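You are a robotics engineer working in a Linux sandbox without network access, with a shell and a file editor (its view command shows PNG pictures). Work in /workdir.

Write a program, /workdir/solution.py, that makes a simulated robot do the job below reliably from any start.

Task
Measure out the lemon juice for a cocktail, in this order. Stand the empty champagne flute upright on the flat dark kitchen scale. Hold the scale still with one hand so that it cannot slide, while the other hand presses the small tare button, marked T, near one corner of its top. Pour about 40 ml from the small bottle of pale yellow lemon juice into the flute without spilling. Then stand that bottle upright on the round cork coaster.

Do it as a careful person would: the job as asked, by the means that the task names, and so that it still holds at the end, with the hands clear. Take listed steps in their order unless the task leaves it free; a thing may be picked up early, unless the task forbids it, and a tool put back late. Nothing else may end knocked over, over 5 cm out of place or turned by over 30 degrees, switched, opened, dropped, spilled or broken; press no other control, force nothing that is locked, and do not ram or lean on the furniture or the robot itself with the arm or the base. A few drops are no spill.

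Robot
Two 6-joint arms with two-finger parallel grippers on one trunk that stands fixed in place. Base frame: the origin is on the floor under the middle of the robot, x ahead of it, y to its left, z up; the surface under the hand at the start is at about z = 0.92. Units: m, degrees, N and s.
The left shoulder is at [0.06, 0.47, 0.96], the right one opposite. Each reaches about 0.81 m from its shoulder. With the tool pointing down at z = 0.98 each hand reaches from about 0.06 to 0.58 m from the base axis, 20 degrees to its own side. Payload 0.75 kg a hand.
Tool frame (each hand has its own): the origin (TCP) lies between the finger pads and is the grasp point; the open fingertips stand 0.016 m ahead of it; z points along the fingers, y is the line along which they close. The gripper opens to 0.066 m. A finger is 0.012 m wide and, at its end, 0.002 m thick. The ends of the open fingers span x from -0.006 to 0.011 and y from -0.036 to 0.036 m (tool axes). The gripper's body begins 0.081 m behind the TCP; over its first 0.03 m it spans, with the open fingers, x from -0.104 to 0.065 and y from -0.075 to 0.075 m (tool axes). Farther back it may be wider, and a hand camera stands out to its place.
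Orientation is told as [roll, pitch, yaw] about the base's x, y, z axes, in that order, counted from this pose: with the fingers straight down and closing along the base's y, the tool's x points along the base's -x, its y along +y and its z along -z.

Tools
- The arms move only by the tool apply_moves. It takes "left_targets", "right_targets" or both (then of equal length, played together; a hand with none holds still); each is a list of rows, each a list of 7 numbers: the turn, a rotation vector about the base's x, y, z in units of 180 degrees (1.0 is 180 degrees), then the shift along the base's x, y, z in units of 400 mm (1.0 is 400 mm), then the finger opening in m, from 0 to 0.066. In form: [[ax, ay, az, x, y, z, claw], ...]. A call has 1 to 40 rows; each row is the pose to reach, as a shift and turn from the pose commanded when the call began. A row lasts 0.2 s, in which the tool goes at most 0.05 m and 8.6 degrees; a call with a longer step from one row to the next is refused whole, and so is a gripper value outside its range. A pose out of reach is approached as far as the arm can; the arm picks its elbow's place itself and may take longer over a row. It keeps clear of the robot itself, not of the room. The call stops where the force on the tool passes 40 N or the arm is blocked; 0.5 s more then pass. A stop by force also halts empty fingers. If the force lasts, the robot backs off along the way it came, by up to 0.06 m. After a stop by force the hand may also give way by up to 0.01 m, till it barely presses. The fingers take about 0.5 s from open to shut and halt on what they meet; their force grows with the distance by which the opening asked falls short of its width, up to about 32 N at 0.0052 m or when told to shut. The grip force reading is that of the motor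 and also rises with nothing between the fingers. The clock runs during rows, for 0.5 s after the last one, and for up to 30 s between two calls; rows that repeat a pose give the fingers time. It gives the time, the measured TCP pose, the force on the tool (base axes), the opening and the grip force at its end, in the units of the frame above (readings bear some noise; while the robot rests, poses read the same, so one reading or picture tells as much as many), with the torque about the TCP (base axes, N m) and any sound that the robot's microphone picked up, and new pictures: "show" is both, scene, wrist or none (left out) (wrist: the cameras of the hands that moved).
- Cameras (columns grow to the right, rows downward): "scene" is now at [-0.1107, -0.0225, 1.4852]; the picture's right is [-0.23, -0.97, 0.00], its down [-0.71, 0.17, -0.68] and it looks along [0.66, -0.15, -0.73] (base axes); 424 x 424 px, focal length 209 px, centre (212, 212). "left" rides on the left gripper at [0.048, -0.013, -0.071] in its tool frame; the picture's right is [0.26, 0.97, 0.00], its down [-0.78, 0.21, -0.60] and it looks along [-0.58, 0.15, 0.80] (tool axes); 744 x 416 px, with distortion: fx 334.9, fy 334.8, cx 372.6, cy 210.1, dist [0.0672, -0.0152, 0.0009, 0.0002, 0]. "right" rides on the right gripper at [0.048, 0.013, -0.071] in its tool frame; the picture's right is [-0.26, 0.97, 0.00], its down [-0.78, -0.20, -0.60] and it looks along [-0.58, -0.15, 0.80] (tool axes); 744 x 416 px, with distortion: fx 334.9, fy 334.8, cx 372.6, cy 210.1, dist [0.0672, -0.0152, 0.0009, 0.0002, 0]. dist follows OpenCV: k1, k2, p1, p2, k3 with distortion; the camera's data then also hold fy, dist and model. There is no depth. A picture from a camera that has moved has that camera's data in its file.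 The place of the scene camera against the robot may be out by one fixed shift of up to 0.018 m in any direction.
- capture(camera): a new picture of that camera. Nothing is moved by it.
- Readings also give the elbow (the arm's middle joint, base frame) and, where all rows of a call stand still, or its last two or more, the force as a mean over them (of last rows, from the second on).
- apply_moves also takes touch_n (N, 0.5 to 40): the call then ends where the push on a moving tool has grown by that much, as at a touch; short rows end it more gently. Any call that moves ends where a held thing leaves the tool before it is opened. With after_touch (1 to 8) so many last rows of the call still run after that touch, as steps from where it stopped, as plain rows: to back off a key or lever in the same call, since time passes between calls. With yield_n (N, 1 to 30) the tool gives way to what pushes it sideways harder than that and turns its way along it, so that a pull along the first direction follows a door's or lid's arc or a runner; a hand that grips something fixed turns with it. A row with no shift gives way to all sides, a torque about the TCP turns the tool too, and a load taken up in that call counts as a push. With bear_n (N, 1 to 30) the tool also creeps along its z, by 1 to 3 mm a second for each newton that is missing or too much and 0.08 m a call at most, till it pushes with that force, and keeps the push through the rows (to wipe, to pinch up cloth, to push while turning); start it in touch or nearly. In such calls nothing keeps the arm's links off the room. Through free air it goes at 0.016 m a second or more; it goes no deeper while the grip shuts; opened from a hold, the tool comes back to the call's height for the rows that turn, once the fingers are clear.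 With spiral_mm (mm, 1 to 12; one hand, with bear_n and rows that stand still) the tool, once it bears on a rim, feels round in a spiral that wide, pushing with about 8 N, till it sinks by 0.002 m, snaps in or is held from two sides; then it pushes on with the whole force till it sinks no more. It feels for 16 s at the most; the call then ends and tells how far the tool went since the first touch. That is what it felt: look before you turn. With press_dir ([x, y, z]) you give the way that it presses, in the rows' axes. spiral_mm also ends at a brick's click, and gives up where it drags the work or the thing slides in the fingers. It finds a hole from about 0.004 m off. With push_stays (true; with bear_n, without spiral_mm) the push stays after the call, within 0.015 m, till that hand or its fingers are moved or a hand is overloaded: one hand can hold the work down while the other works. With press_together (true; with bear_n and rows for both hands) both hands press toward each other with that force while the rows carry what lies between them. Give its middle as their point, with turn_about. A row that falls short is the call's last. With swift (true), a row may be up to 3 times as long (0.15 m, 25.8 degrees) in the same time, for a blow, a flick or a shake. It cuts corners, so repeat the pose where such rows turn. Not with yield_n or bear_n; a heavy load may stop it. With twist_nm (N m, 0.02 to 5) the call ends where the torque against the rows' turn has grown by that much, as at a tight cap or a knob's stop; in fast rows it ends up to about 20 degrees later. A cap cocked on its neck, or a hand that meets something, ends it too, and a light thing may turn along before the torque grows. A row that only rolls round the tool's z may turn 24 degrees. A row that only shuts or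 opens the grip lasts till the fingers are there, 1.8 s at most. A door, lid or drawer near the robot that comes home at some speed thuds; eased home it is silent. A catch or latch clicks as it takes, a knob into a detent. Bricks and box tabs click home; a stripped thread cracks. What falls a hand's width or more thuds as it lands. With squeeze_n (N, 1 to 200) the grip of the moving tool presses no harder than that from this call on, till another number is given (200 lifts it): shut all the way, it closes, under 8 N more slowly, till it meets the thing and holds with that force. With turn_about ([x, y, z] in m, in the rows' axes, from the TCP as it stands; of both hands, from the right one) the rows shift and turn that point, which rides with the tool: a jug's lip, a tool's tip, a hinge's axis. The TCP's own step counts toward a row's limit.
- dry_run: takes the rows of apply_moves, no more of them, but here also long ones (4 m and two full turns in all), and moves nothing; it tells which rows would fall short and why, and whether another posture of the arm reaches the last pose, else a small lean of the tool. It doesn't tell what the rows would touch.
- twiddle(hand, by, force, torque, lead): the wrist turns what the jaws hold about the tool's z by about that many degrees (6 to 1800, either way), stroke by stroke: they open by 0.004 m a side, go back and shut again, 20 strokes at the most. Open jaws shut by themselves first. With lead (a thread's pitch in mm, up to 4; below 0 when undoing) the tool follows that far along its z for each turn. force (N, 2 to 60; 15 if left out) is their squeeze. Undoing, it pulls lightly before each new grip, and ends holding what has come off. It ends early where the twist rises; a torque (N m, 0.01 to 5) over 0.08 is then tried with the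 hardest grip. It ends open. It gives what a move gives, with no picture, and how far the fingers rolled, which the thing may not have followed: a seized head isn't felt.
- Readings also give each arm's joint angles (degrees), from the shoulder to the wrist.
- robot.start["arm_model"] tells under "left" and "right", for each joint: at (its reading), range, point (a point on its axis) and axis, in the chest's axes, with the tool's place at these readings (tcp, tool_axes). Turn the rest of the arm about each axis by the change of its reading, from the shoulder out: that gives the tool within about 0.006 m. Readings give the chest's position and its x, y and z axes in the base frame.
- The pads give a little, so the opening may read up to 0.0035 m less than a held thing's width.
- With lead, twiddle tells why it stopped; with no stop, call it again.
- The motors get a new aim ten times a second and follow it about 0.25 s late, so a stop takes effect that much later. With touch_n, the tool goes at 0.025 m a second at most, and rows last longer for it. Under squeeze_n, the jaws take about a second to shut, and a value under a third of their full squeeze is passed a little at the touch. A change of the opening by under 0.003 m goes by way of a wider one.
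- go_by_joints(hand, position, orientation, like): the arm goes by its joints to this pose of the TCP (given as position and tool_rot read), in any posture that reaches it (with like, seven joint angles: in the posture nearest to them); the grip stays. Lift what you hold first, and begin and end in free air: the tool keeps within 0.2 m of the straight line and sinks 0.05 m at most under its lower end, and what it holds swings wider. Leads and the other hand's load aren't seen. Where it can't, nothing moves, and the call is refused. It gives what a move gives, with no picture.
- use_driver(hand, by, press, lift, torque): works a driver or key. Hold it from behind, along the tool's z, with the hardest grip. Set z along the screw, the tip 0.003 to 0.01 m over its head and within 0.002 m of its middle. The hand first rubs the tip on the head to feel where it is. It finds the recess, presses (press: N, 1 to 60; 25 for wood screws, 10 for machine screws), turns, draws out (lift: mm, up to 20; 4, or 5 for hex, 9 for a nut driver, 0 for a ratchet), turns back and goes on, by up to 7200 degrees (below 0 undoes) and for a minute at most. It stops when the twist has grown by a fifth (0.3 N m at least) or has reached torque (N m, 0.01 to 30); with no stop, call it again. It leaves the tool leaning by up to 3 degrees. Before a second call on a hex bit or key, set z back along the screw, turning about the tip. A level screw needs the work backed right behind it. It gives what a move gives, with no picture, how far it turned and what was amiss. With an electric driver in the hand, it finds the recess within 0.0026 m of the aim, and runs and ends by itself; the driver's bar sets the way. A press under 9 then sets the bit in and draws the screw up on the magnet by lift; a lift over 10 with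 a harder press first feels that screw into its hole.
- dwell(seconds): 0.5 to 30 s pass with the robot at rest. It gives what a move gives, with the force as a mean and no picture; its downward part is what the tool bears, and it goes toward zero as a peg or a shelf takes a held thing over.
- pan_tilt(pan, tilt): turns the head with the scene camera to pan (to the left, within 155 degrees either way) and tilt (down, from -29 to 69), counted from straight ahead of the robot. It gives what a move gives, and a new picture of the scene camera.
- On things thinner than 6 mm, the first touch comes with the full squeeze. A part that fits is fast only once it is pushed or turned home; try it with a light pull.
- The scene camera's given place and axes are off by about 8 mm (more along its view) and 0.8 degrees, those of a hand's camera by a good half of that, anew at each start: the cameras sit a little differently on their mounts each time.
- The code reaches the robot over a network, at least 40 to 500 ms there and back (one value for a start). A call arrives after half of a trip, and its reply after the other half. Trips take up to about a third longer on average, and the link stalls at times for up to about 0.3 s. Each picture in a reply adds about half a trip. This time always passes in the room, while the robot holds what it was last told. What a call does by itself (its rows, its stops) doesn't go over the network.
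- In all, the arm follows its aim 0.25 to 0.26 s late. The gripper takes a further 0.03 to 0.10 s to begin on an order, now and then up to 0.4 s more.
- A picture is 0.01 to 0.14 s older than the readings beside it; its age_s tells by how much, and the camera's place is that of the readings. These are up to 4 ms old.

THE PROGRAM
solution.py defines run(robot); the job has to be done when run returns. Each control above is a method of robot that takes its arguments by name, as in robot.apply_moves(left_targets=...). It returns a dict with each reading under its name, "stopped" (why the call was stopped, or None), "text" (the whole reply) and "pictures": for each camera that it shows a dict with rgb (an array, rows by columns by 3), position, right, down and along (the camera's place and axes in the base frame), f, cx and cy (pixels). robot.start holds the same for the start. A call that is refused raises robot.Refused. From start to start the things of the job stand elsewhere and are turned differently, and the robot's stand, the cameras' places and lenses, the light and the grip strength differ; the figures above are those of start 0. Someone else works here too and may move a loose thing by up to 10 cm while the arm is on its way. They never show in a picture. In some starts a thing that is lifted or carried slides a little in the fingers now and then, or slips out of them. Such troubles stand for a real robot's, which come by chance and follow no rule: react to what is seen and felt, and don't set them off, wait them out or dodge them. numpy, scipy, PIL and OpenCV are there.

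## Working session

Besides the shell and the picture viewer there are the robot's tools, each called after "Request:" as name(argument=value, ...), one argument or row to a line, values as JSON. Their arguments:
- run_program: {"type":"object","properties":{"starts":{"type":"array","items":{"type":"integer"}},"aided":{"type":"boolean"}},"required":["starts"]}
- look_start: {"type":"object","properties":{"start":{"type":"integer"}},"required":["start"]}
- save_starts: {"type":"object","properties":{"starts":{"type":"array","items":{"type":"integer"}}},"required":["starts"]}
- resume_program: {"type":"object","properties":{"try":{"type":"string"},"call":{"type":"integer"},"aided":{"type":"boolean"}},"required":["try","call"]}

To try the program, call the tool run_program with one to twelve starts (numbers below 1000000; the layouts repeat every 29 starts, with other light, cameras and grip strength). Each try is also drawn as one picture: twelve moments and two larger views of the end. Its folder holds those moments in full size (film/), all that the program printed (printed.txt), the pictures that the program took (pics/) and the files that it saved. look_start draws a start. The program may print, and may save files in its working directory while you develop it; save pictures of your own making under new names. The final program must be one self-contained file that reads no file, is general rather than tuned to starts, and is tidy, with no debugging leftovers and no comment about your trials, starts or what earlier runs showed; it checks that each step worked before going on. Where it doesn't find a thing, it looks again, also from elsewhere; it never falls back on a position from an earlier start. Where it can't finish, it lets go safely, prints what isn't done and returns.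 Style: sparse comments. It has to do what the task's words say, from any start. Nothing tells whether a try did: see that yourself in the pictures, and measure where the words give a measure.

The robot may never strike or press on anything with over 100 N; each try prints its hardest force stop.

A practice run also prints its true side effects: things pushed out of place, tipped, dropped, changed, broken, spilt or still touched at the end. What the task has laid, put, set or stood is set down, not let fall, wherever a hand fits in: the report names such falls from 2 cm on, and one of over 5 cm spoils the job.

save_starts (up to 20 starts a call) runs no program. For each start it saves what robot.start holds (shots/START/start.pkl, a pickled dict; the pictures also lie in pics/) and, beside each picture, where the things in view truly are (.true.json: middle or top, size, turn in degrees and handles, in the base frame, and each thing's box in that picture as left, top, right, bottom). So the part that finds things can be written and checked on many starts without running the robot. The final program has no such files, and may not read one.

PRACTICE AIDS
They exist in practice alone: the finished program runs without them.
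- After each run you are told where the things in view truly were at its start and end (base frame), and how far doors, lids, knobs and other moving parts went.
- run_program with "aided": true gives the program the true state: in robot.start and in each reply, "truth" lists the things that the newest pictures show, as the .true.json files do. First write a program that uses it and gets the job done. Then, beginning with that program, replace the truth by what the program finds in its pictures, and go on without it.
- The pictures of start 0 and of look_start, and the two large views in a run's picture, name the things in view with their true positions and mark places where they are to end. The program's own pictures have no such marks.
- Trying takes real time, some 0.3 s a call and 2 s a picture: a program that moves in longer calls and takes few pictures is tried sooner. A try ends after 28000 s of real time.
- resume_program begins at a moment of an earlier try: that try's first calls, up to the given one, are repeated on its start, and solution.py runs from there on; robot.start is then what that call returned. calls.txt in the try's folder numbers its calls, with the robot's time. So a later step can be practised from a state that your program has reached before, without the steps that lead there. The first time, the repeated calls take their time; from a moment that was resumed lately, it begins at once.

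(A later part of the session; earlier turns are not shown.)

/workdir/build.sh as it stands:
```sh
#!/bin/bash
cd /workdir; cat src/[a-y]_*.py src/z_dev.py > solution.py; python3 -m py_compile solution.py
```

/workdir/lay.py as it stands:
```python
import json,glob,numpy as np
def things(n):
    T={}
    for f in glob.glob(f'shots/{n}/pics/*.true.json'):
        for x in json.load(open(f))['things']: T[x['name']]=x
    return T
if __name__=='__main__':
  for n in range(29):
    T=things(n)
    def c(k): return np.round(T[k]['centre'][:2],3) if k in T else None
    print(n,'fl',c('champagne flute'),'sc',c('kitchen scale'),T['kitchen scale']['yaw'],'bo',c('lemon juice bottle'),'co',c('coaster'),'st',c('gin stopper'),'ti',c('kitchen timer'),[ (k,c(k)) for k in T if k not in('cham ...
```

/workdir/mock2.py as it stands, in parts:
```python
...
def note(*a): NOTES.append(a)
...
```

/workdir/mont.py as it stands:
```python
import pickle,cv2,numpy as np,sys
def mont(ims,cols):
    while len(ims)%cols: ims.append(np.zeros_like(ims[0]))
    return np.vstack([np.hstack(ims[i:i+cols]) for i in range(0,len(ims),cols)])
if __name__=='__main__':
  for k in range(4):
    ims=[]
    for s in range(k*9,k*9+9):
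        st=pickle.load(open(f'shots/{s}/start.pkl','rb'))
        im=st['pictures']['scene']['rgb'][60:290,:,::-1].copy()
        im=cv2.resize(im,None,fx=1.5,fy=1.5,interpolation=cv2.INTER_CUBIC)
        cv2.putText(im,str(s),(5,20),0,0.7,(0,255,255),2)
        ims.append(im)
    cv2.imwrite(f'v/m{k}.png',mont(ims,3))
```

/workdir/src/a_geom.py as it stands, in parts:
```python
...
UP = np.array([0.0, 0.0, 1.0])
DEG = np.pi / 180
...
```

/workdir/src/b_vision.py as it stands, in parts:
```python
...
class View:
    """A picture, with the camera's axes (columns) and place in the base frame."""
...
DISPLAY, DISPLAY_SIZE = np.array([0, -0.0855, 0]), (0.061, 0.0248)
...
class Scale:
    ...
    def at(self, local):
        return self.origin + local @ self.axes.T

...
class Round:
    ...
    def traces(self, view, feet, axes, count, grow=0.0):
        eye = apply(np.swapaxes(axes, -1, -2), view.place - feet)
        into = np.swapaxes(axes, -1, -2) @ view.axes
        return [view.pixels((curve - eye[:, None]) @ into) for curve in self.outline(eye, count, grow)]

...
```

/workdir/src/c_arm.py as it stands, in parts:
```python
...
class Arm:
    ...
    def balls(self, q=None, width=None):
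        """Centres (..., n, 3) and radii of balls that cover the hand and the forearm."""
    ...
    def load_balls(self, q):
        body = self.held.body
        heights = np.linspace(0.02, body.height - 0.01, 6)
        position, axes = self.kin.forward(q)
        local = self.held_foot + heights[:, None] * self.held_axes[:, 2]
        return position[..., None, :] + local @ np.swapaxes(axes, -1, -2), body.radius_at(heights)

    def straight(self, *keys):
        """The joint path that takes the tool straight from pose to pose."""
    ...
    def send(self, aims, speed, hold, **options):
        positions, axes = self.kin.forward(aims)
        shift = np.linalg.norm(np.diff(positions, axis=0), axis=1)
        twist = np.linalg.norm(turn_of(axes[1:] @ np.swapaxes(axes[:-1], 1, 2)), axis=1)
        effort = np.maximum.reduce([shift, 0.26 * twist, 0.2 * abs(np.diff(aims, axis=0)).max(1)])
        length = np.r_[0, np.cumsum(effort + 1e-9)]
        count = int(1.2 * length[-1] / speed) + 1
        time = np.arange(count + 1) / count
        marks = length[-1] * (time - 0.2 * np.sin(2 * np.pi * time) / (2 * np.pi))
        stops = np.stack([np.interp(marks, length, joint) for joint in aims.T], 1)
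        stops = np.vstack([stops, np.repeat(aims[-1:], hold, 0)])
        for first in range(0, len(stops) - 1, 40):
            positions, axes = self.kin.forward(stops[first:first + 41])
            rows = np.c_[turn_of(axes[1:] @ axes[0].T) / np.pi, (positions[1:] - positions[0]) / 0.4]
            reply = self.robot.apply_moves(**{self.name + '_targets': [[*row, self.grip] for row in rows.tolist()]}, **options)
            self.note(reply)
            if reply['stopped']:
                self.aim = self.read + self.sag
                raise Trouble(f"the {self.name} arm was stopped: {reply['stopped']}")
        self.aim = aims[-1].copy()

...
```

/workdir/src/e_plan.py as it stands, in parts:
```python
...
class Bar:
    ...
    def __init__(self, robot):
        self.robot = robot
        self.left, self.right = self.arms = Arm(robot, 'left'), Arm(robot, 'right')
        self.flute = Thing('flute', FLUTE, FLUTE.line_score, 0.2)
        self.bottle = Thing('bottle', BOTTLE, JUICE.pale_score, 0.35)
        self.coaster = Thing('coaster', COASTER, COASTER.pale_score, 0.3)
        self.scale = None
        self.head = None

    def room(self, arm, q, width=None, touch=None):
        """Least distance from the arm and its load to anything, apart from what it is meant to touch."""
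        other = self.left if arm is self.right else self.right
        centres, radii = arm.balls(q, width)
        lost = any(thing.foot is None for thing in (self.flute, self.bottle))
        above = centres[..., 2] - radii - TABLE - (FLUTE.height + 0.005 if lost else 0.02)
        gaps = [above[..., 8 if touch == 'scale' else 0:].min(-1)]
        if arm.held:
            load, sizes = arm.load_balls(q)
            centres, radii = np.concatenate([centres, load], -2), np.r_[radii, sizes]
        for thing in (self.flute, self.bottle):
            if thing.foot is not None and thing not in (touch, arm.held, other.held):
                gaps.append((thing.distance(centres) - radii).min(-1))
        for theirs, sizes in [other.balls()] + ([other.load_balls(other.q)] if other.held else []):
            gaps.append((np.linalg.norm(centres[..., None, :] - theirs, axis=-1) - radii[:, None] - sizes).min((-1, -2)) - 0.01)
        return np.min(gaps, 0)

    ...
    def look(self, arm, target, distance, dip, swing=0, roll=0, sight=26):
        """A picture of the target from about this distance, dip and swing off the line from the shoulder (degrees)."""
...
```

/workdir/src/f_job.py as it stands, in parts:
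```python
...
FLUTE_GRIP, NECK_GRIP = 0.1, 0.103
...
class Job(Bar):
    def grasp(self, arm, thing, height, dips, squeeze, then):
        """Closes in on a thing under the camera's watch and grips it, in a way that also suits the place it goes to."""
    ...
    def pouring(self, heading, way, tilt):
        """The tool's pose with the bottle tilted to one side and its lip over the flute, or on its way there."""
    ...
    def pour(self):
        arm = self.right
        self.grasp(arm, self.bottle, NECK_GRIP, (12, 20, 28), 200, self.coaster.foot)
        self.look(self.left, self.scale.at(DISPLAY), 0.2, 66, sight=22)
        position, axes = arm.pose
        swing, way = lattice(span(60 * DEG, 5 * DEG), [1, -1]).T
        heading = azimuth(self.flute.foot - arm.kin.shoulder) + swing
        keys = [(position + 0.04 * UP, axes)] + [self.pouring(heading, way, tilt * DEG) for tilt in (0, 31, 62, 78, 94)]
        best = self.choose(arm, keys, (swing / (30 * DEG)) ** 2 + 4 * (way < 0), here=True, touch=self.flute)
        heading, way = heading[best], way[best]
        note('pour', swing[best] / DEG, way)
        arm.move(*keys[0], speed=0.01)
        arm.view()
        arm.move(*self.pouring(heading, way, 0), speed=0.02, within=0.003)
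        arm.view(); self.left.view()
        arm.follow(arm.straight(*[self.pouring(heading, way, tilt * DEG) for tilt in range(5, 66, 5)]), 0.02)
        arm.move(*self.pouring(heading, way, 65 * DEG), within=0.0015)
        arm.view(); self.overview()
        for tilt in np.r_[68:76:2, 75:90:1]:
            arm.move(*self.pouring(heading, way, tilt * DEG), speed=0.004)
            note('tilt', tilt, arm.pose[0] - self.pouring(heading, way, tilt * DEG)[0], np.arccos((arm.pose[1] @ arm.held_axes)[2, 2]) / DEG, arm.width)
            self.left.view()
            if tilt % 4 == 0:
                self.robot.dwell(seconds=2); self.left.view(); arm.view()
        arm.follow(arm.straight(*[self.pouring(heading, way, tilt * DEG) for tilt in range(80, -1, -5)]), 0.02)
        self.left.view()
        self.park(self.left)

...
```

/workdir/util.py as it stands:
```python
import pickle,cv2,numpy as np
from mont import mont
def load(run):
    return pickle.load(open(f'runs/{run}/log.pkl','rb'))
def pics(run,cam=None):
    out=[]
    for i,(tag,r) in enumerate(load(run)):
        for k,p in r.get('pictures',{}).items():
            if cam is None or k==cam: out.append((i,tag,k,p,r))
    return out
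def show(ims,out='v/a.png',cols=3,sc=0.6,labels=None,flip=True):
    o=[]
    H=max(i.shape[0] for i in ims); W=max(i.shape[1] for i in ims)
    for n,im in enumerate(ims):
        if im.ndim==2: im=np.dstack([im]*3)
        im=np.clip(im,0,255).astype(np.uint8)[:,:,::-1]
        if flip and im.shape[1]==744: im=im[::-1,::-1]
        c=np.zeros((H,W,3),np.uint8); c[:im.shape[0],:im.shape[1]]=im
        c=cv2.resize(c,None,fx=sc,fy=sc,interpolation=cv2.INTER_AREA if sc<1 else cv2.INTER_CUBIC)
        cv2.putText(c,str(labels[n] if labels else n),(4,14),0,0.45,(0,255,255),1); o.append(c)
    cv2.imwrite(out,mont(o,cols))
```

```bash
cd /workdir && python3 - <<'E'
s=open('src/e_plan.py').read()
s=s.replace("        self.head = None\n","        self.reserved = []\n")
s=s.replace("for theirs, sizes in [other.balls()] + ([other.load_balls(other.q)] if other.held else []):",
 "for theirs, sizes in [other.balls()] + ([other.load_balls(other.q)] if other.held else []) + self.reserved:")
open('src/e_plan.py','w').write(s)
s=open('src/f_job.py').read()
s=s.replace("""        self.grasp(arm, self.bottle, NECK_GRIP, (12, 20, 28), 200, self.coaster.foot)
        self.look(self.left, self.scale.at(DISPLAY), 0.2, 66, sight=22)
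""","""        farthest = max(self.coaster.foot, self.flute.foot + 0.06 * UP, key=lambda spot: np.linalg.norm(spot - arm.kin.shoulder))
        self.grasp(arm, self.bottle, NECK_GRIP, (12, 4, 20, 28), 200, farthest)
""")
s=s.replace("""        note('pour', swing[best] / DEG, way)
""","""        note('pour', swing[best] / DEG, way)
        postures = arm.straight(keys[0], *[self.pouring(heading, way, tilt * DEG) for tilt in (0, 31, 62, 78, 94)])
        self.reserved = [balls(q) for q in postures[::6] for balls in (arm.balls, arm.load_balls)]
        self.look(self.left, self.scale.at(DISPLAY), 0.2, 66, sight=22)
        self.reserved = []
""")
open('src/f_job.py','w').write(s)
E
timeout 570 python3 mock2.py 0 2>&1 | tail -50
```

```text
0 t 311 calls 234 pics 92 cpu 10 jump 11 [('grasp', -38.99, 45.0), ('carry', 0.0, 0.01, 0.0), ('hover', -15.0, 60.0), ('hover', -7.5, 50.0), ('grasp', -0.84, 20.0), ('pour', -25.0, 1.0), ('carry', -20.0, 0.01, 0.05)]
1 t 305 calls 226 pics 92 cpu 7 jump 11 [('grasp', -33.41, 45.0), ('carry', 0.0, 0.01, 0.0), ('hover', -15.0, 60.0), ('hover', 22.5, 50.0), ('grasp', -20.75, 20.0), ('pour', -25.0, 1.0), ('carry', -20.0, 0.01, 0.0)]
2 t 332 calls 238 pics 92 cpu 7 jump 11 [('grasp', -18.18, 45.0), ('carry', 0.0, 0.01, 0.0), ('hover', -15.0, 60.0), ('hover', -22.5, 50.0), ('grasp', 26.16, 4.0), ('pour', -15.0, 1.0), ('carry', -10.0, 0.01, 0.0)]
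STEP TOO LONG 0.021806320644216125 8.658099813552452
3 t 323 calls 238 pics 92 cpu 7 jump 11 [('grasp', -20.84, 45.0), ('carry', 0.0, 0.01, 0.0), ('hover', -15.0, 60.0), ('hover', 15.0, 50.0), ('grasp', 3.56, 20.0), ('pour', -25.0, 1.0), ('carry', -20.0, 0.01, 0.0)]
4 t 321 calls 234 pics 92 cpu 9 jump 11 [('grasp', -17.79, 45.0), ('carry', 0.0, 0.01, 0.0), ('hover', -15.0, 60.0), ('hover', 15.0, 50.0), ('grasp', 60.65, 20.0), ('pour', 25.0, -1.0), ('carry', 20.0, 0.01, 0.05)]
STEP TOO LONG 0.021766792880326666 8.653249315412609
5 t 329 calls 238 pics 92 cpu 8 jump 11 [('grasp', -27.65, 45.0), ('carry', 0.0, 0.01, 0.0), ('hover', 0.0, 60.0), ('hover', 37.5, 70.0), ('grasp', 51.06, 20.0), ('pour', 25.0, -1.0), ('carry', 20.0, 0.01, 0.05)]
6 t 330 calls 238 pics 92 cpu 9 jump 11 [('grasp', -26.0, 45.0), ('carry', 0.0, 0.01, 0.0), ('hover', -15.0, 60.0), ('hover', 15.0, 50.0), ('grasp', 15.27, 20.0), ('pour', -20.0, 1.0), ('carry', -10.0, 0.01, 0.0)]
7 t 308 calls 230 pics 92 cpu 8 jump 11 [('grasp', -24.39, 45.0), ('carry', 0.0, 0.01, 0.0), ('hover', -15.0, 60.0), ('hover', 22.5, 50.0), ('grasp', 5.89, 20.0), ('pour', -25.0, 1.0), ('carry', -20.0, 0.01, 0.0)]
STEP TOO LONG 0.013226015293922446 8.637044368920431
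STEP TOO LONG 0.013723104502130047 8.636711959142717
8 t 317 calls 230 pics 92 cpu 7 jump 11 [('grasp', -22.82, 45.0), ('carry', 0.0, 0.01, 0.0), ('hover', -15.0, 60.0), ('hover', 15.0, 50.0), ('grasp', 71.41, 20.0), ('pour', 25.0, -1.0), ('carry', 10.0, 0.01, 0.1)]
9 t 331 calls 234 pics 92 cpu 7 jump 11 [('grasp', -15.21, 45.0), ('carry', 0.0, 0.01, 0.0), ('hover', -15.0, 60.0), ('hover', 15.0, 50.0), ('grasp', 52.99, 20.0), ('pour', 0.0, 1.0), ('carry', 10.0, 0.01, 0.0)]
10 t 339 calls 238 pics 92 cpu 7 jump 11 [('grasp', -21.89, 45.0), ('carry', 0.0, 0.01, 0.0), ('hover', -15.0, 60.0), ('hover', 15.0, 50.0), ('grasp', 51.44, 12.0), ('pour', 20.0, -1.0), ('carry', 10.0, 0.01, 0.1)]
11 t 324 calls 238 pics 92 cpu 9 jump 11 [('grasp', -29.52, 38.0), ('carry', 0.0, 0.01, 0.0), ('hover', -15.0, 60.0), ('hover', 15.0, 50.0), ('grasp', 31.31, 20.0), ('pour', 25.0, -1.0), ('carry', 20.0, 0.01, 0.15)]
12 t 333 calls 234 pics 92 cpu 7 jump 11 [('grasp', -19.43, 45.0), ('carry', 0.0, 0.01, 0.0), ('hover', -15.0, 60.0), ('hover', -37.5, 45.0), ('grasp', 60.87, 20.0), ('pour', 0.0, 1.0), ('carry', 20.0, 0.01, 0.0)]
13 t 299 calls 226 pics 92 cpu 9 jump 11 [('grasp', -47.44, 38.0), ('carry', 0.0, 0.01, 0.0), ('hover', -15.0, 60.0), ('hover', 15.0, 50.0), ('grasp', -9.19, 20.0), ('pour', -25.0, 1.0), ('carry', -20.0, 0.01, 0.0)]
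14 t 311 calls 235 pics 92 cpu 9 jump 11 [('grasp', -27.97, 45.0), ('carry', 0.0, 0.01, 0.0), ('hover', -15.0, 60.0), ('hover', 15.0, 50.0), ('grasp', 13.2, 20.0), ('pour', -25.0, 1.0), ('carry', -20.0, 0.01, 0.0)]
15 t 316 calls 238 pics 92 cpu 9 jump 11 [('grasp', -28.97, 45.0), ('carry', 0.0, 0.01, 0.0), ('hover', -15.0, 60.0), ('hover', 15.0, 50.0), ('grasp', 12.83, 20.0), ('pour', -25.0, 1.0), ('carry', -20.0, 0.01, 0.0)]
16 t 321 calls 235 pics 92 cpu 9 jump 11 [('grasp', -21.83, 45.0), ('carry', 0.0, 0.01, 0.0), ('hover', -15.0, 60.0), ('hover', 15.0, 50.0), ('grasp', 12.21, 20.0), ('pour', -25.0, 1.0), ('carry', -20.0, 0.01, 0.0)]
17 t 329 calls 238 pics 92 cpu 9 jump 11 [('grasp', -8.27, 45.0), ('carry', 0.0, 0.01, 0.0), ('hover', -15.0, 60.0), ('hover', 15.0, 50.0), ('grasp', 25.4, 12.0), ('pour', -15.0, 1.0), ('carry', -10.0, 0.01, 0.0)]
18 t 316 calls 234 pics 92 cpu 9 jump 11 [('grasp', -21.53, 45.0), ('carry', 0.0, 0.01, 0.0), ('hover', -15.0, 60.0), ('hover', 15.0, 50.0), ('grasp', -2.55, 20.0), ('pour', -25.0, 1.0), ('carry', -20.0, 0.01, 0.0)]
STEP TOO LONG 0.03426061004636237 8.745747260290104
19 t 329 calls 238 pics 92 cpu 8 jump 11 [('grasp', -29.92, 45.0), ('carry', 0.0, 0.01, 0.0), ('hover', 0.0, 60.0), ('hover', 22.5, 50.0), ('grasp', 27.02, 20.0), ('pour', 25.0, -1.0), ('carry', 20.0, 0.01, 0.05)]
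20 t 330 calls 238 pics 92 cpu 8 jump 11 [('grasp', -25.93, 45.0), ('carry', 0.0, 0.01, 0.0), ('hover', -15.0, 60.0), ('hover', 15.0, 55.0), ('grasp', 67.67, 20.0), ('pour', 25.0, -1.0), ('carry', 20.0, 0.01, 0.1)]
21 t 323 calls 238 pics 92 cpu 7 jump 11 [('grasp', -14.76, 45.0), ('carry', 0.0, 0.01, 0.0), ('hover', -15.0, 60.0), ('hover', 15.0, 50.0), ('grasp', -1.33, 20.0), ('pour', -25.0, 1.0), ('carry', -20.0, 0.01, 0.0)]
STEP TOO LONG 0.02176936008648707 8.652365225620835
22 t 322 calls 238 pics 92 cpu 8 jump 11 [('grasp', -32.44, 45.0), ('carry', 0.0, 0.01, 0.0), ('hover', -15.0, 60.0), ('hover', -37.5, 50.0), ('grasp', 22.23, 20.0), ('pour', -25.0, 1.0), ('carry', -20.0, 0.01, 0.0)]
STEP TOO LONG 0.03767573097079998 8.740969666972727
23 t 308 calls 226 pics 92 cpu 9 jump 11 [('grasp', -21.02, 45.0), ('carry', 0.0, 0.01, 0.0), ('hover', -15.0, 60.0), ('hover', 15.0, 50.0), ('grasp', 15.81, 20.0), ('pour', -25.0, 1.0), ('carry', -20.0, 0.01, 0.0)]
24 t 305 calls 226 pics 92 cpu 10 jump 11 [('grasp', -28.78, 45.0), ('carry', 0.0, 0.01, 0.0), ('hover', -15.0, 60.0), ('hover', 15.0, 50.0), ('grasp', -23.67, 20.0), ('pour', -25.0, 1.0), ('carry', -20.0, 0.01, 0.05)]
25 t 327 calls 234 pics 92 cpu 10 jump 11 [('grasp', -10.03, 45.0), ('carry', 0.0, 0.01, 0.0), ('hover', -15.0, 60.0), ('hover', 15.0, 50.0), ('grasp', 60.91, 20.0), ('pour', 25.0, -1.0), ('carry', 10.0, 0.01, 0.05)]
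26 t 308 calls 226 pics 92 cpu 7 jump 11 [('grasp', -23.01, 45.0), ('carry', 0.0, 0.01, 0.0), ('hover', -15.0, 60.0), ('hover', 22.5, 50.0), ('grasp', -5.35, 20.0), ('pour', -25.0, 1.0), ('carry', -20.0, 0.01, 0.0)]
27 t 318 calls 238 pics 92 cpu 7 jump 11 [('grasp', -23.12, 45.0), ('carry', 0.0, 0.01, 0.0), ('hover', -15.0, 60.0), ('hover', 15.0, 50.0), ('grasp', 10.55, 20.0), ('pour', -25.0, 1.0), ('carry', -20.0, 0.01, 0.0)]
28 t 312 calls 230 pics 92 cpu 10 jump 11 [('grasp', -26.3, 45.0), ('carry', 0.0, 0.01, 0.0), ('hover', -15.0, 60.0), ('hover', 15.0, 50.0), ('grasp', 81.13, 20.0), ('pour', 25.0, -1.0), ('carry', 20.0, 0.01, 0.05)]
```

```bash
cd /workdir && sed -i 's/0.26 \* twist/0.3 * twist/' src/c_arm.py && ./build.sh && cat > dv.py <<'E'
import sys,pickle,glob,os,time,json
import numpy as np
for f in sorted(glob.glob('/workdir/src/[a-y]_*.py')): exec(open(f).read())
from util import show
np.set_printoptions(suppress=True,linewidth=200,precision=3)
def note(*a): pass
def rundir(r):
    return r if os.path.isdir(r) else sorted(glob.glob(f'/workdir/runs/*{r}*'))[-1]
def log(r): return pickle.load(open(rundir(r)+'/log.pkl','rb'))
def mk(x,t=0):
    v=View.__new__(View); v.rgb=cv2.imdecode(x['png'],1); v.clear=cv2.imdecode(x['clear'],0).astype(np.float32); v.t=t
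    for k in('focal','centre','lens','axes','place','tool','taken','cam'): setattr(v,k,x[k])
    return v
def views(r): return [mk(x,t) for k,t,x in log(r) if k=='view']
def outline(v,body,foot,axes=np.eye(3),im=None,col=(0,255,0)):
    im=v.rgb.copy() if im is None else im
    for tr in body.traces(v,np.array([foot]),axes,18):
        for p in tr[0]: cv2.circle(im,tuple(np.round(np.clip(p,-99,9999)).astype(int).tolist()),1,col,-1)
    return im
if __name__=='__main__':
    V=views(sys.argv[1]); idx=[]
    for a in sys.argv[2].split(','):
        b=a.split('-'); idx+=range(int(b[0]),min(int(b[-1])+1,len(V)))
    if os.path.exists('v/a.png'): os.remove('v/a.png')
    show([V[i].rgb for i in idx],cols=int(sys.argv[3]) if len(sys.argv)>3 else 4,sc=float(sys.argv[4]) if len(sys.argv)>4 else .5,labels=[f'{i} {V[i].cam} {V[i].t:.0f}' for i in idx])
E
```

```text
(no output)
```

Request:
run_program(
  starts=[1],
)

```text
start 1: the program ran to its end; ended at 371 s after 208 calls; force stops 0; side effects: none; picture: runs/007_start1/film.png
truly, at the start (base frame, m): champagne flute middle [0.536, 0.156, 0.991], turned 126.0 degrees; kitchen scale pan top [0.444, -0.033, 0.938], turned -65.0 degrees; kitchen scale middle [0.428, -0.04, 0.929], turned -65.0 degrees; lemon juice bottle middle [0.392, -0.354, 0.979], turned -79.0 degrees; coaster middle [0.609, -0.24, 0.923], turned 77.0 degrees; dial middle [0.585, 0.55, 0.968], turned to 0.0 degrees (shut 0.0, open 355.0); gin stopper middle [0.565, 0.395, 0.932], turned -90.0 degrees; kitchen timer middle [0.585, 0.55, 0.937], turned -90.0 degrees; bar spoon middle [0.545, -0.71, 0.924], turned -88.0 degrees
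truly, at the end (base frame, m): champagne flute middle [0.452, -0.029, 1.009], turned 104.0 degrees; kitchen scale pan top [0.445, -0.032, 0.938], turned -65.0 degrees; kitchen scale middle [0.428, -0.04, 0.929], turned -65.0 degrees; kitchen scale tare button middle [0.374, -0.126, 0.939], slid to -0.0 (shut 0.0, open 0.002); lemon juice bottle middle [0.61, -0.243, 0.985], turned -96.0 degrees; coaster middle [0.609, -0.24, 0.923], turned 77.0 degrees; dial middle [0.585, 0.55, 0.968], turned to 0.0 degrees (shut 0.0, open 355.0); gin stopper middle [0.565, 0.395, 0.932], turned -90.0 degrees; kitchen timer middle [0.585, 0.55, 0.937], turned -90.0 degrees; bar spoon middle [0.545, -0.71, 0.924], turned -88.0 degrees
truly, parts that move: dial turns from 0 (shut) to 355 (open) degrees: 0 at the start, 0 to 0 on the way, 0 at the end; kitchen scale tare button slides from 0 (shut) to 2 (open) mm: -0 at the start, -0 to 2 on the way, -0 at the end
real s 695 robot s 371 views 90
```

```bash
cd /workdir; cat runs/007_start1/notes.txt | cut -c1-420; cat runs/007_start1/printed.txt
```

```text
  56.7 v14 survey [0.4327 -0.042 0.938] -65.8 [1.2216 2.0 2.2 0.6657 5.2 1.4658 1.2668 3.1 1.173 2.3 0.7934 0.6896 1.3756 3.1] (0.8271 0.8585 0.7687 0.8685 0.775 0.4699 0.8004 0.4862 0.546 0.5419 0.7071 0.5714 0.6028 0.3884) (([-0.1025 -0.1653 0.2006 -0.0233 -2.2 3.7] [-4.2 -6.4 2.0 4.6 3.9 -4.5]) ([-0.8549 -0.1384 -0.1701 1.2606 -0.118 -1.1334] [5.0 -4.5 1.1668 1.5 -1.0012 -3.5]))
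  75.1 v15 seek bottle [0.3915 -0.3555 0.92] [0.6207]
  79.5 v16 seek bottle [0.393 -0.358 0.92] [0.5608 0.6406]
  83.1 v17 seek coaster [0.611 -0.2435 0.92] [0.7562]
  86.8 v18 seek coaster [0.611 -0.2435 0.92] [0.7562 0.7368]
  99.9 v21 seek flute [0.541 0.154 0.92] [0.4716]
 103.8 v22 seek flute [0.5415 0.154 0.92] [0.4704 0.5109]
 103.8 v22 grasp flute -33.3 45.0
 107.1 v23 track flute [0.549 0.151 0.92] [0.0075 -0.003 0.] 0.4766
 109.7 v24 track flute [0.5415 0.155 0.92] [-0.0075 0.004 0.] 0.5245
 115.6 v25 grip 0.0496 [0.0008 -0.0016 0.0997]
 120.0 v27 scale right [0.4325 -0.0418 0.9383] [-0.0002 0.0002 0.0003] -65.7 0.4949
 123.6 v28 scale right [0.4321 -0.0431 0.9387] [-0.0006 -0.0011 0.0007] -65.7 0.7579
 127.9 v28 carry 0. 0.012 0.
 140.6 v29 set [0.4517 -0.0418 0.9384] 0.938 0.0496
 147.2 v31 track flute [0.4517 -0.0423 0.938] [0. -0.0005 0.] 0.4523
 150.6 v32 track flute [0.4502 -0.0403 0.938] [-0.0015 0.002 0.] 0.4857
 152.8 v33 scale left [0.4333 -0.0426 0.9374] [0.0011 0.0005 -0.0006] -65.8 0.6921
 152.8 v33 hover left -15.0 60.0
 172.7 v34 hold [0.0038 -0.0028 0.0017]
 176.8 v36 scale right [0.4324 -0.0422 0.9385] [-0.0008 0.0004 0.0005] -65.8 0.75
 176.8 v36 hover right 22.5 50.0
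 195.7 v37 press [0.0033 0.0024 0.0004]
 215.4 v41 scale right [0.4331 -0.0421 0.9382] [0.0007 0. 0.0002] -65.5 0.3802
 219.3 v42 scale right [0.4325 -0.0431 0.9384] [0.0001 -0.0009 0.0004] -65.5 0.712
 222.2 v43 track flute [0.4512 -0.0378 0.938] [0.001 0.0025 0.] 0.5245
 225.8 v44 track bottle [0.394 -0.3575 0.92] [0.001 0.0005 0.] 0.6634
 225.8 v44 grasp bottle 58.6 20.0
 229.6 v45 track bottle [0.397 -0.3535 0.92] [0.003 0.004 0.] 0.6141
 232.6 v46 track bottle [0.395 -0.3555 0.92] [-0.002 -0.002 0.] 0.4577
 240.6 v47 grip 0.0212 [-0.0002 0.0005 0.1054]
 240.6 v48 pour 25.0 -1.
 271.4 v54 tilt 68 [-0.0008 -0.001 0.0021] 67.4 0.0209
 277.2 v57 tilt 70 [-0.001 -0.0008 0.0021] 69.6 0.0209
 279.3 v58 tilt 72 [0.0002 0.0003 0.0025] 71.6 0.0209
 285.1 v61 tilt 74 [0.0014 -0.0001 0.0023] 73.4 0.0209
 287.2 v62 tilt 75 [0.0008 -0.0005 0.0021] 74.3 0.0209
 289.3 v63 tilt 76 [0.0008 0.0001 0.0027] 75.5 0.0209
 294.9 v66 tilt 77 [0.0002 0.0003 0.0027] 76.2 0.0208
 297.0 v67 tilt 78 [-0.0007 0.0003 0.0026] 77.7 0.0208
 298.9 v68 tilt 79 [-0.001 0.0007 0.0027] 78.5 0.0208
 301.1 v69 tilt 80 [0.0016 0.0002 0.0033] 79.6 0.0208
 306.6 v72 tilt 81 [0.001 -0.0006 0.0029] 81.0 0.0208
 308.5 v73 tilt 82 [-0.0001 0.0005 0.003] 81.4 0.0208
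 310.6 v74 tilt 83 [0.0021 -0.002 0.0029] 82.6 0.0208
 312.7 v75 tilt 84 [0.0008 0.0002 0.0031] 83.1 0.0208
 318.5 v78 tilt 85 [0.0008 0.0002 0.0033] 84.6 0.021
 320.6 v79 tilt 86 [0.0012 -0.0002 0.0037] 85.3 0.021
 322.9 v80 tilt 87 [0.0004 -0.0008 0.0035] 86.5 0.021
 325.1 v81 tilt 88 [0.0019 -0.0004 0.0039] 87.4 0.021
 330.8 v84 tilt 89 [0.001 -0.0002 0.0042] 88.8 0.021
 338.0 v85 OFF right [46.7 1.3467 109.9 88.7 24.5 -98.4] [-0.1093 3.5 0.4404 0.0652 0.6356 0.121]
 343.2 v86 carry 20.0 0.012 0.1
 355.8 v87 set [0.6143 -0.2444 0.926] 0.926 0.0207
real s 695 robot s 371 views 90
```

View /workdir/runs/007_start1/film.png

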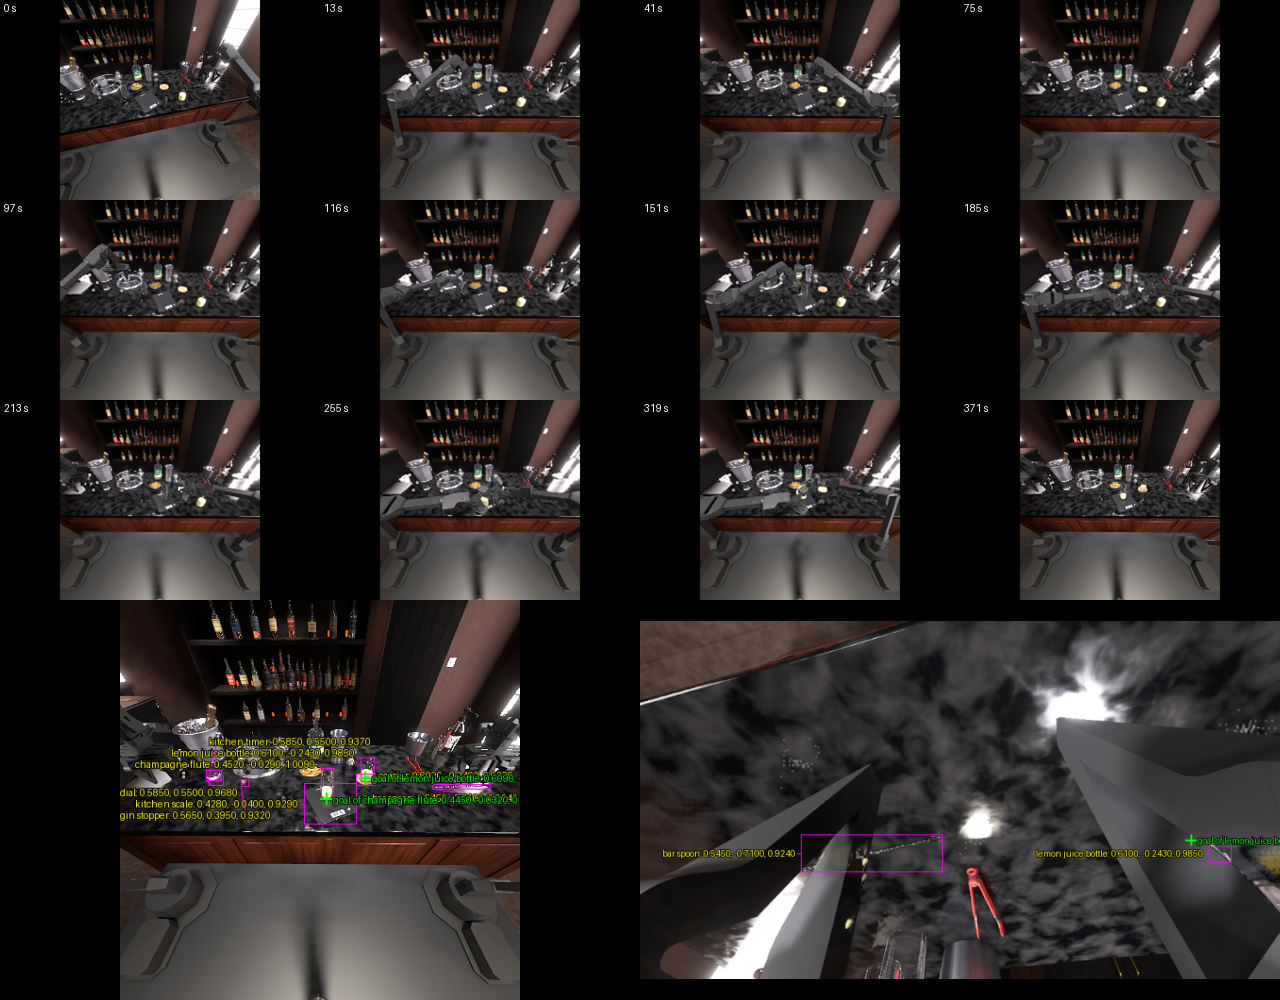

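```bash
cd /workdir && python3 dv.py 007_start1 21-48 4 0.52
```

```text
(no output)
```

View /workdir/v/a.png

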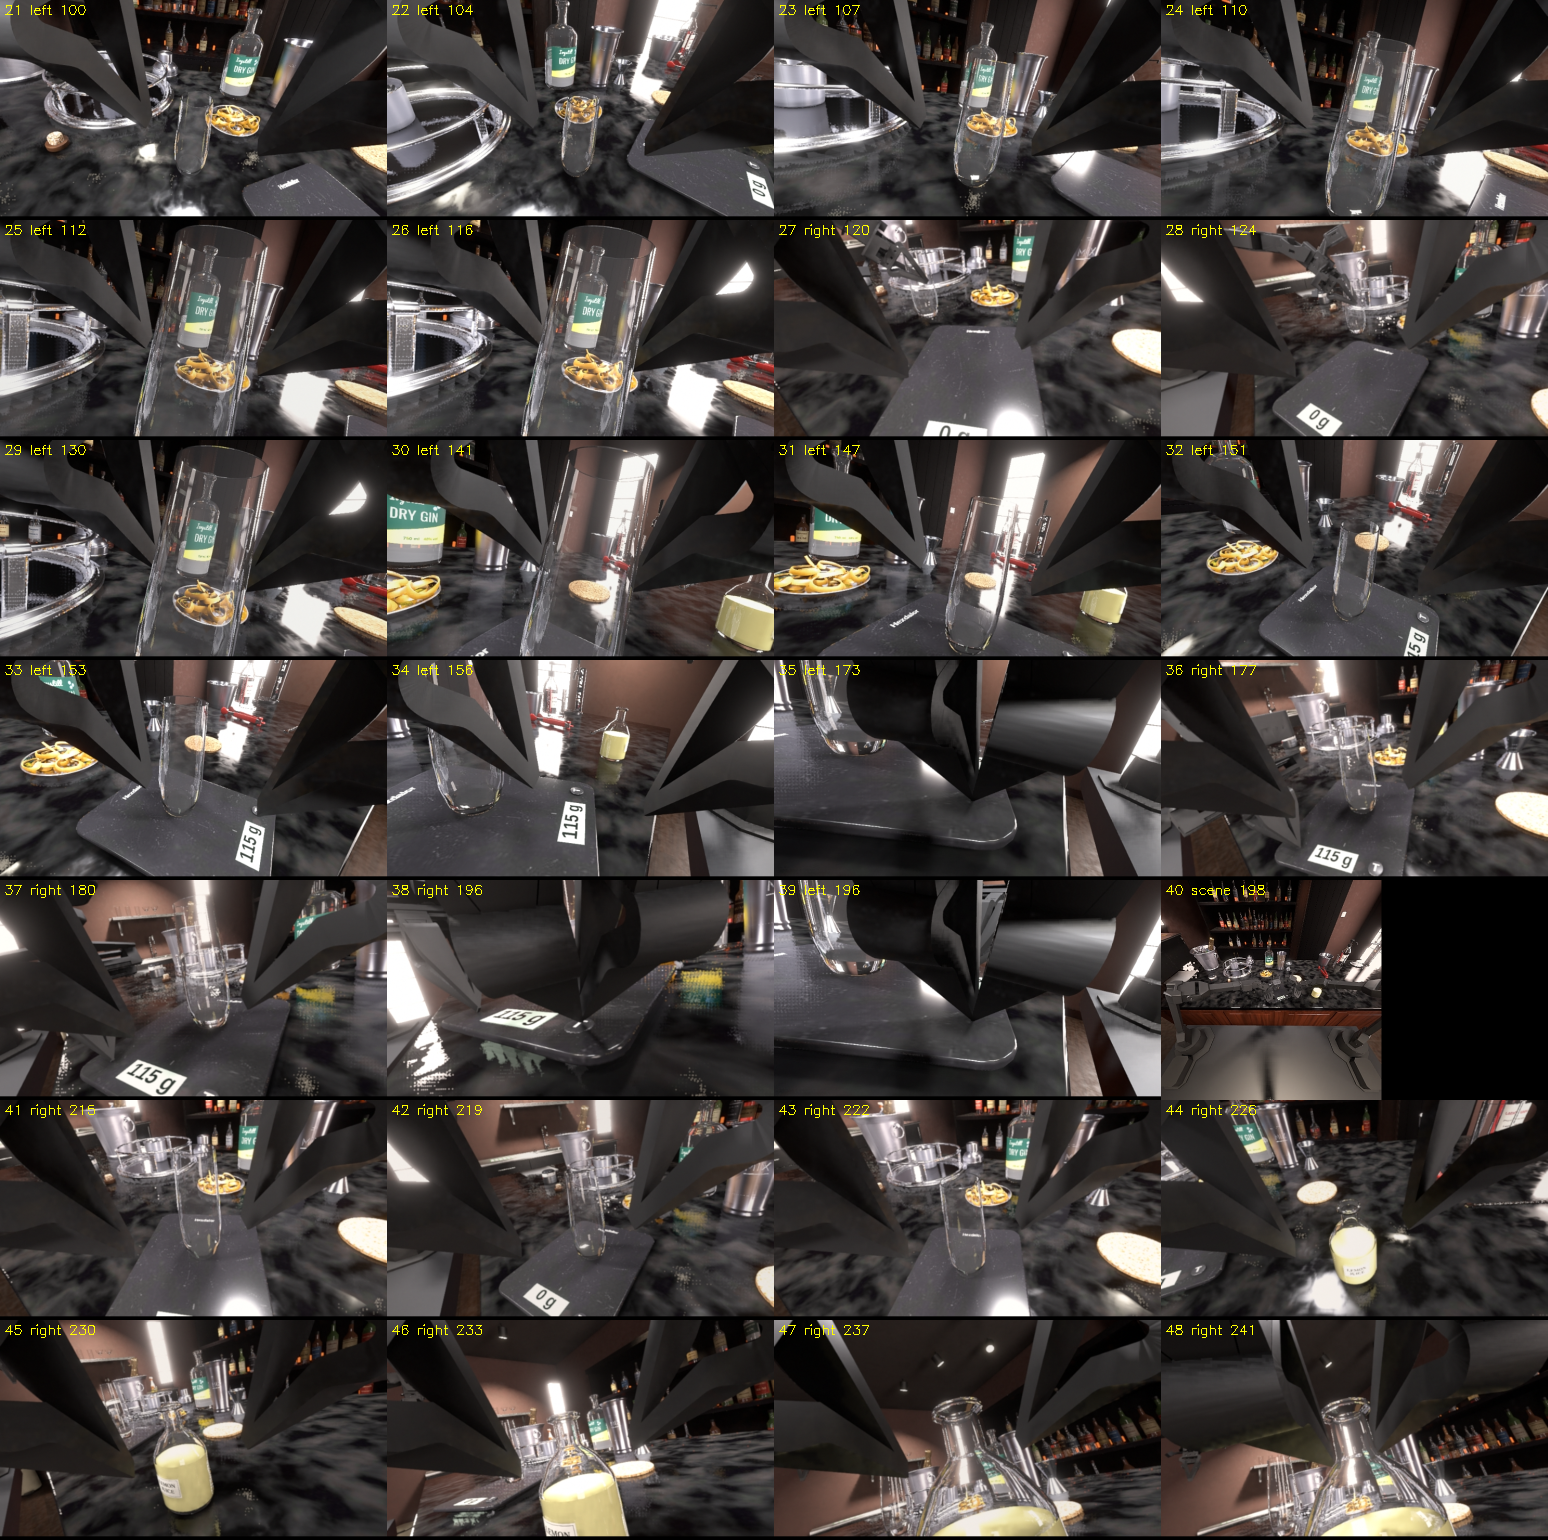

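```bash
cd /workdir && python3 dv.py 007_start1 49-52,54-58,61-63,66-69,72-75,78-81,83-89 4 0.52
```

```text
(no output)
```

View /workdir/v/a.png

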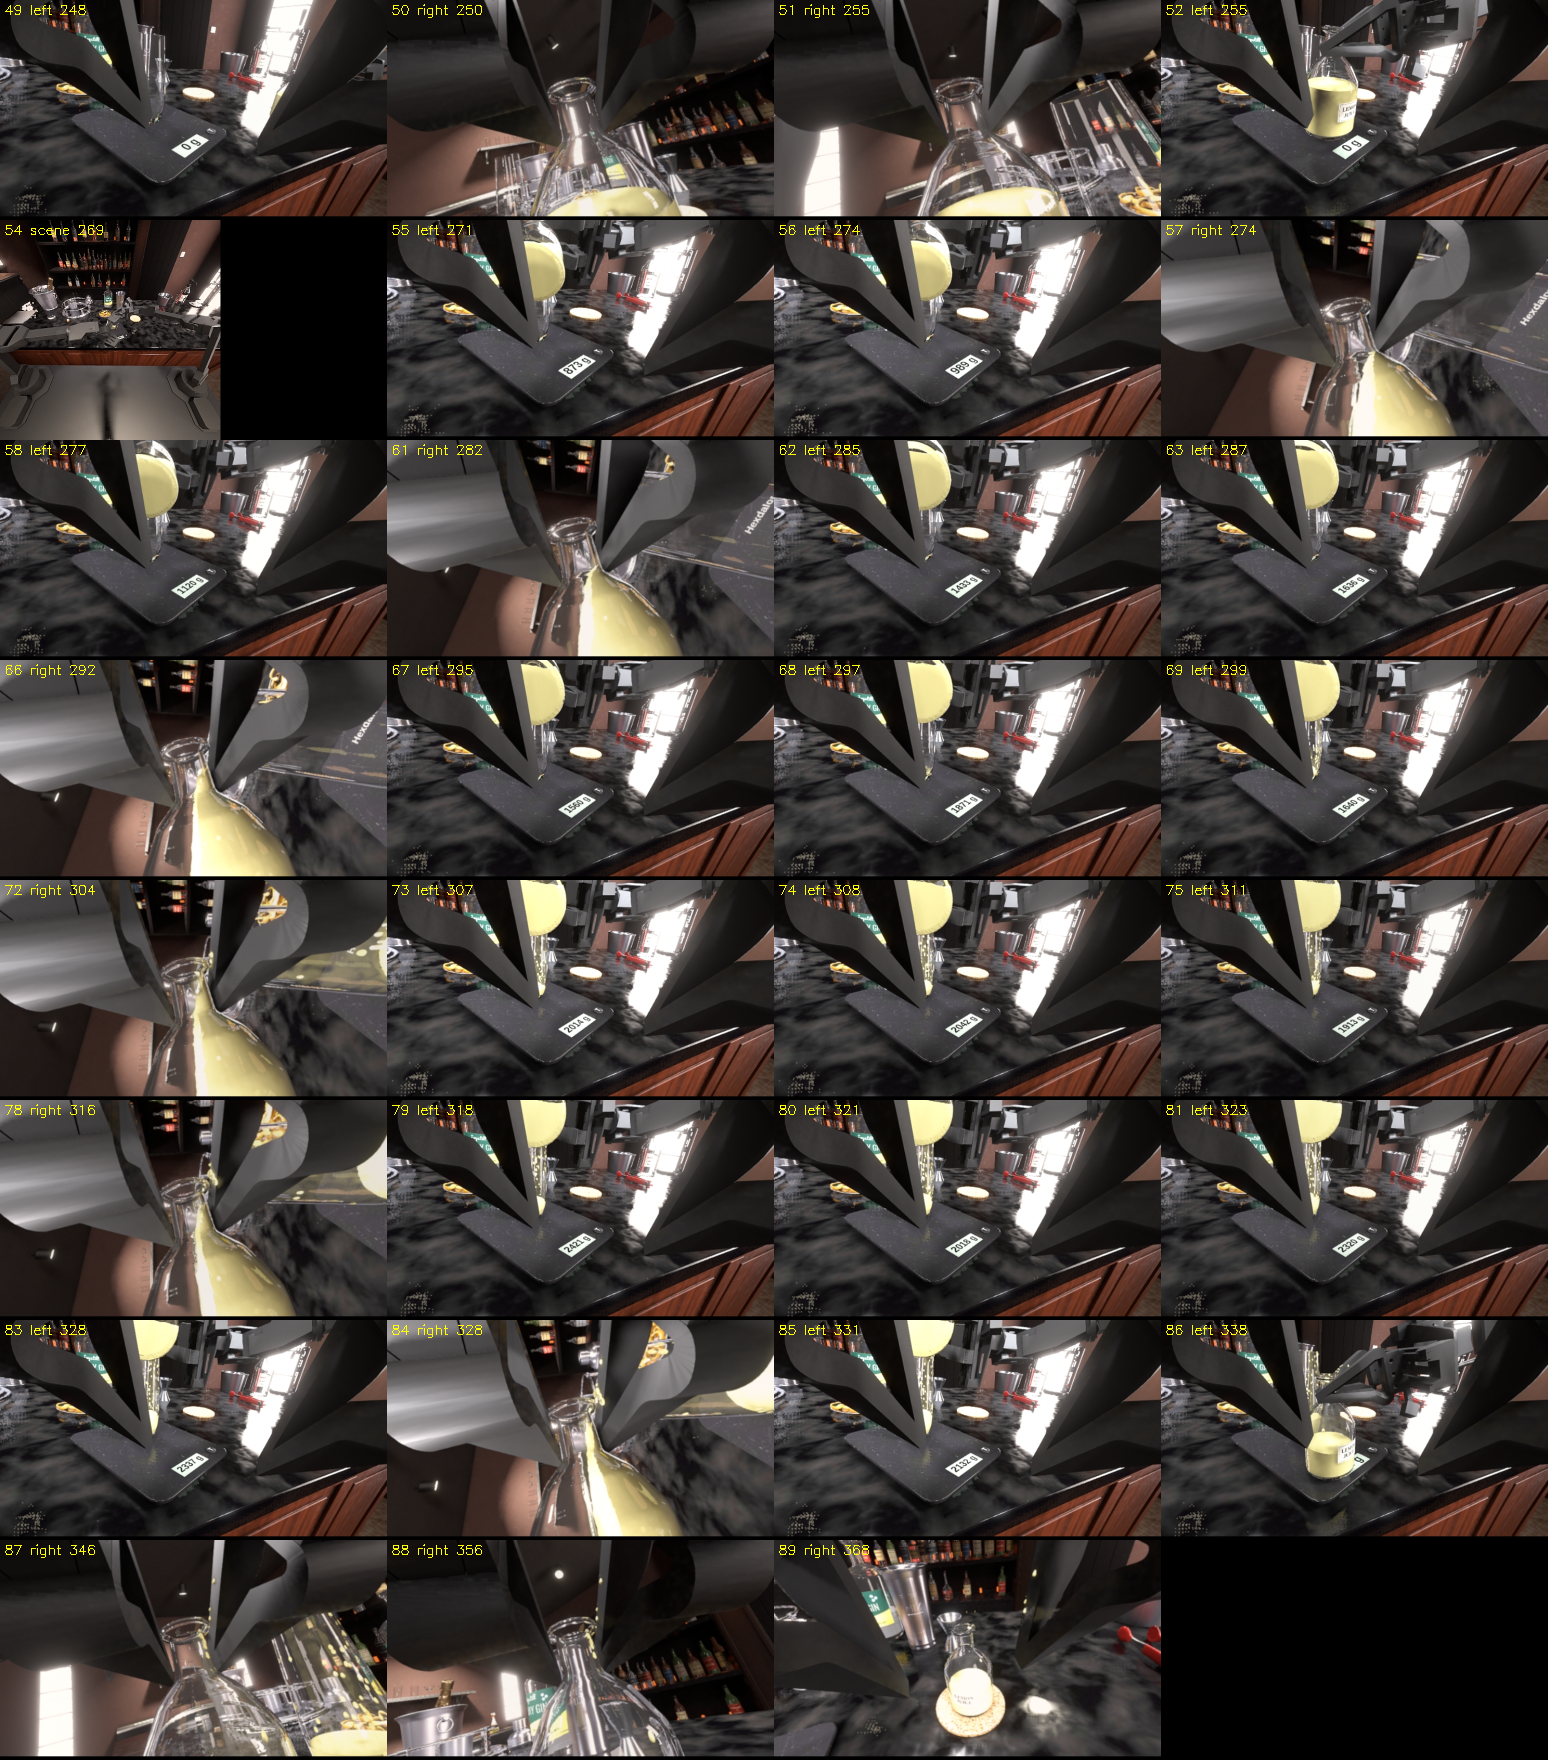

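```bash
cd /workdir && cat > t15.py <<'E'
from dv import *
V=views('007_start1')
ims=[cv2.resize(V[i].rgb[::-1,::-1][40:400,220:740],None,fx=1.5,fy=1.5,interpolation=cv2.INTER_CUBIC) for i in (57,72,78,84,87,88)]
show(ims,cols=2,sc=1,flip=False)
E
python3 t15.py; cat runs/007_start1/calls.txt | sed -n 150,175p | cut -c1-200
```

```text
150 285.1 s apply_moves
151 285.3 s capture
152 287.2 s apply_moves
153 287.5 s capture
154 289.3 s apply_moves
155 289.6 s capture
156 292.4 s dwell
157 292.7 s capture
158 293.0 s capture
159 294.9 s apply_moves
160 295.1 s capture
161 297.0 s apply_moves
162 297.3 s capture
163 298.9 s apply_moves
164 299.2 s capture
165 301.1 s apply_moves
166 301.3 s capture
167 304.2 s dwell
168 304.4 s capture
169 304.7 s capture
170 306.6 s apply_moves
171 306.8 s capture
172 308.5 s apply_moves
173 308.7 s capture
174 310.6 s apply_moves
175 310.8 s capture
```

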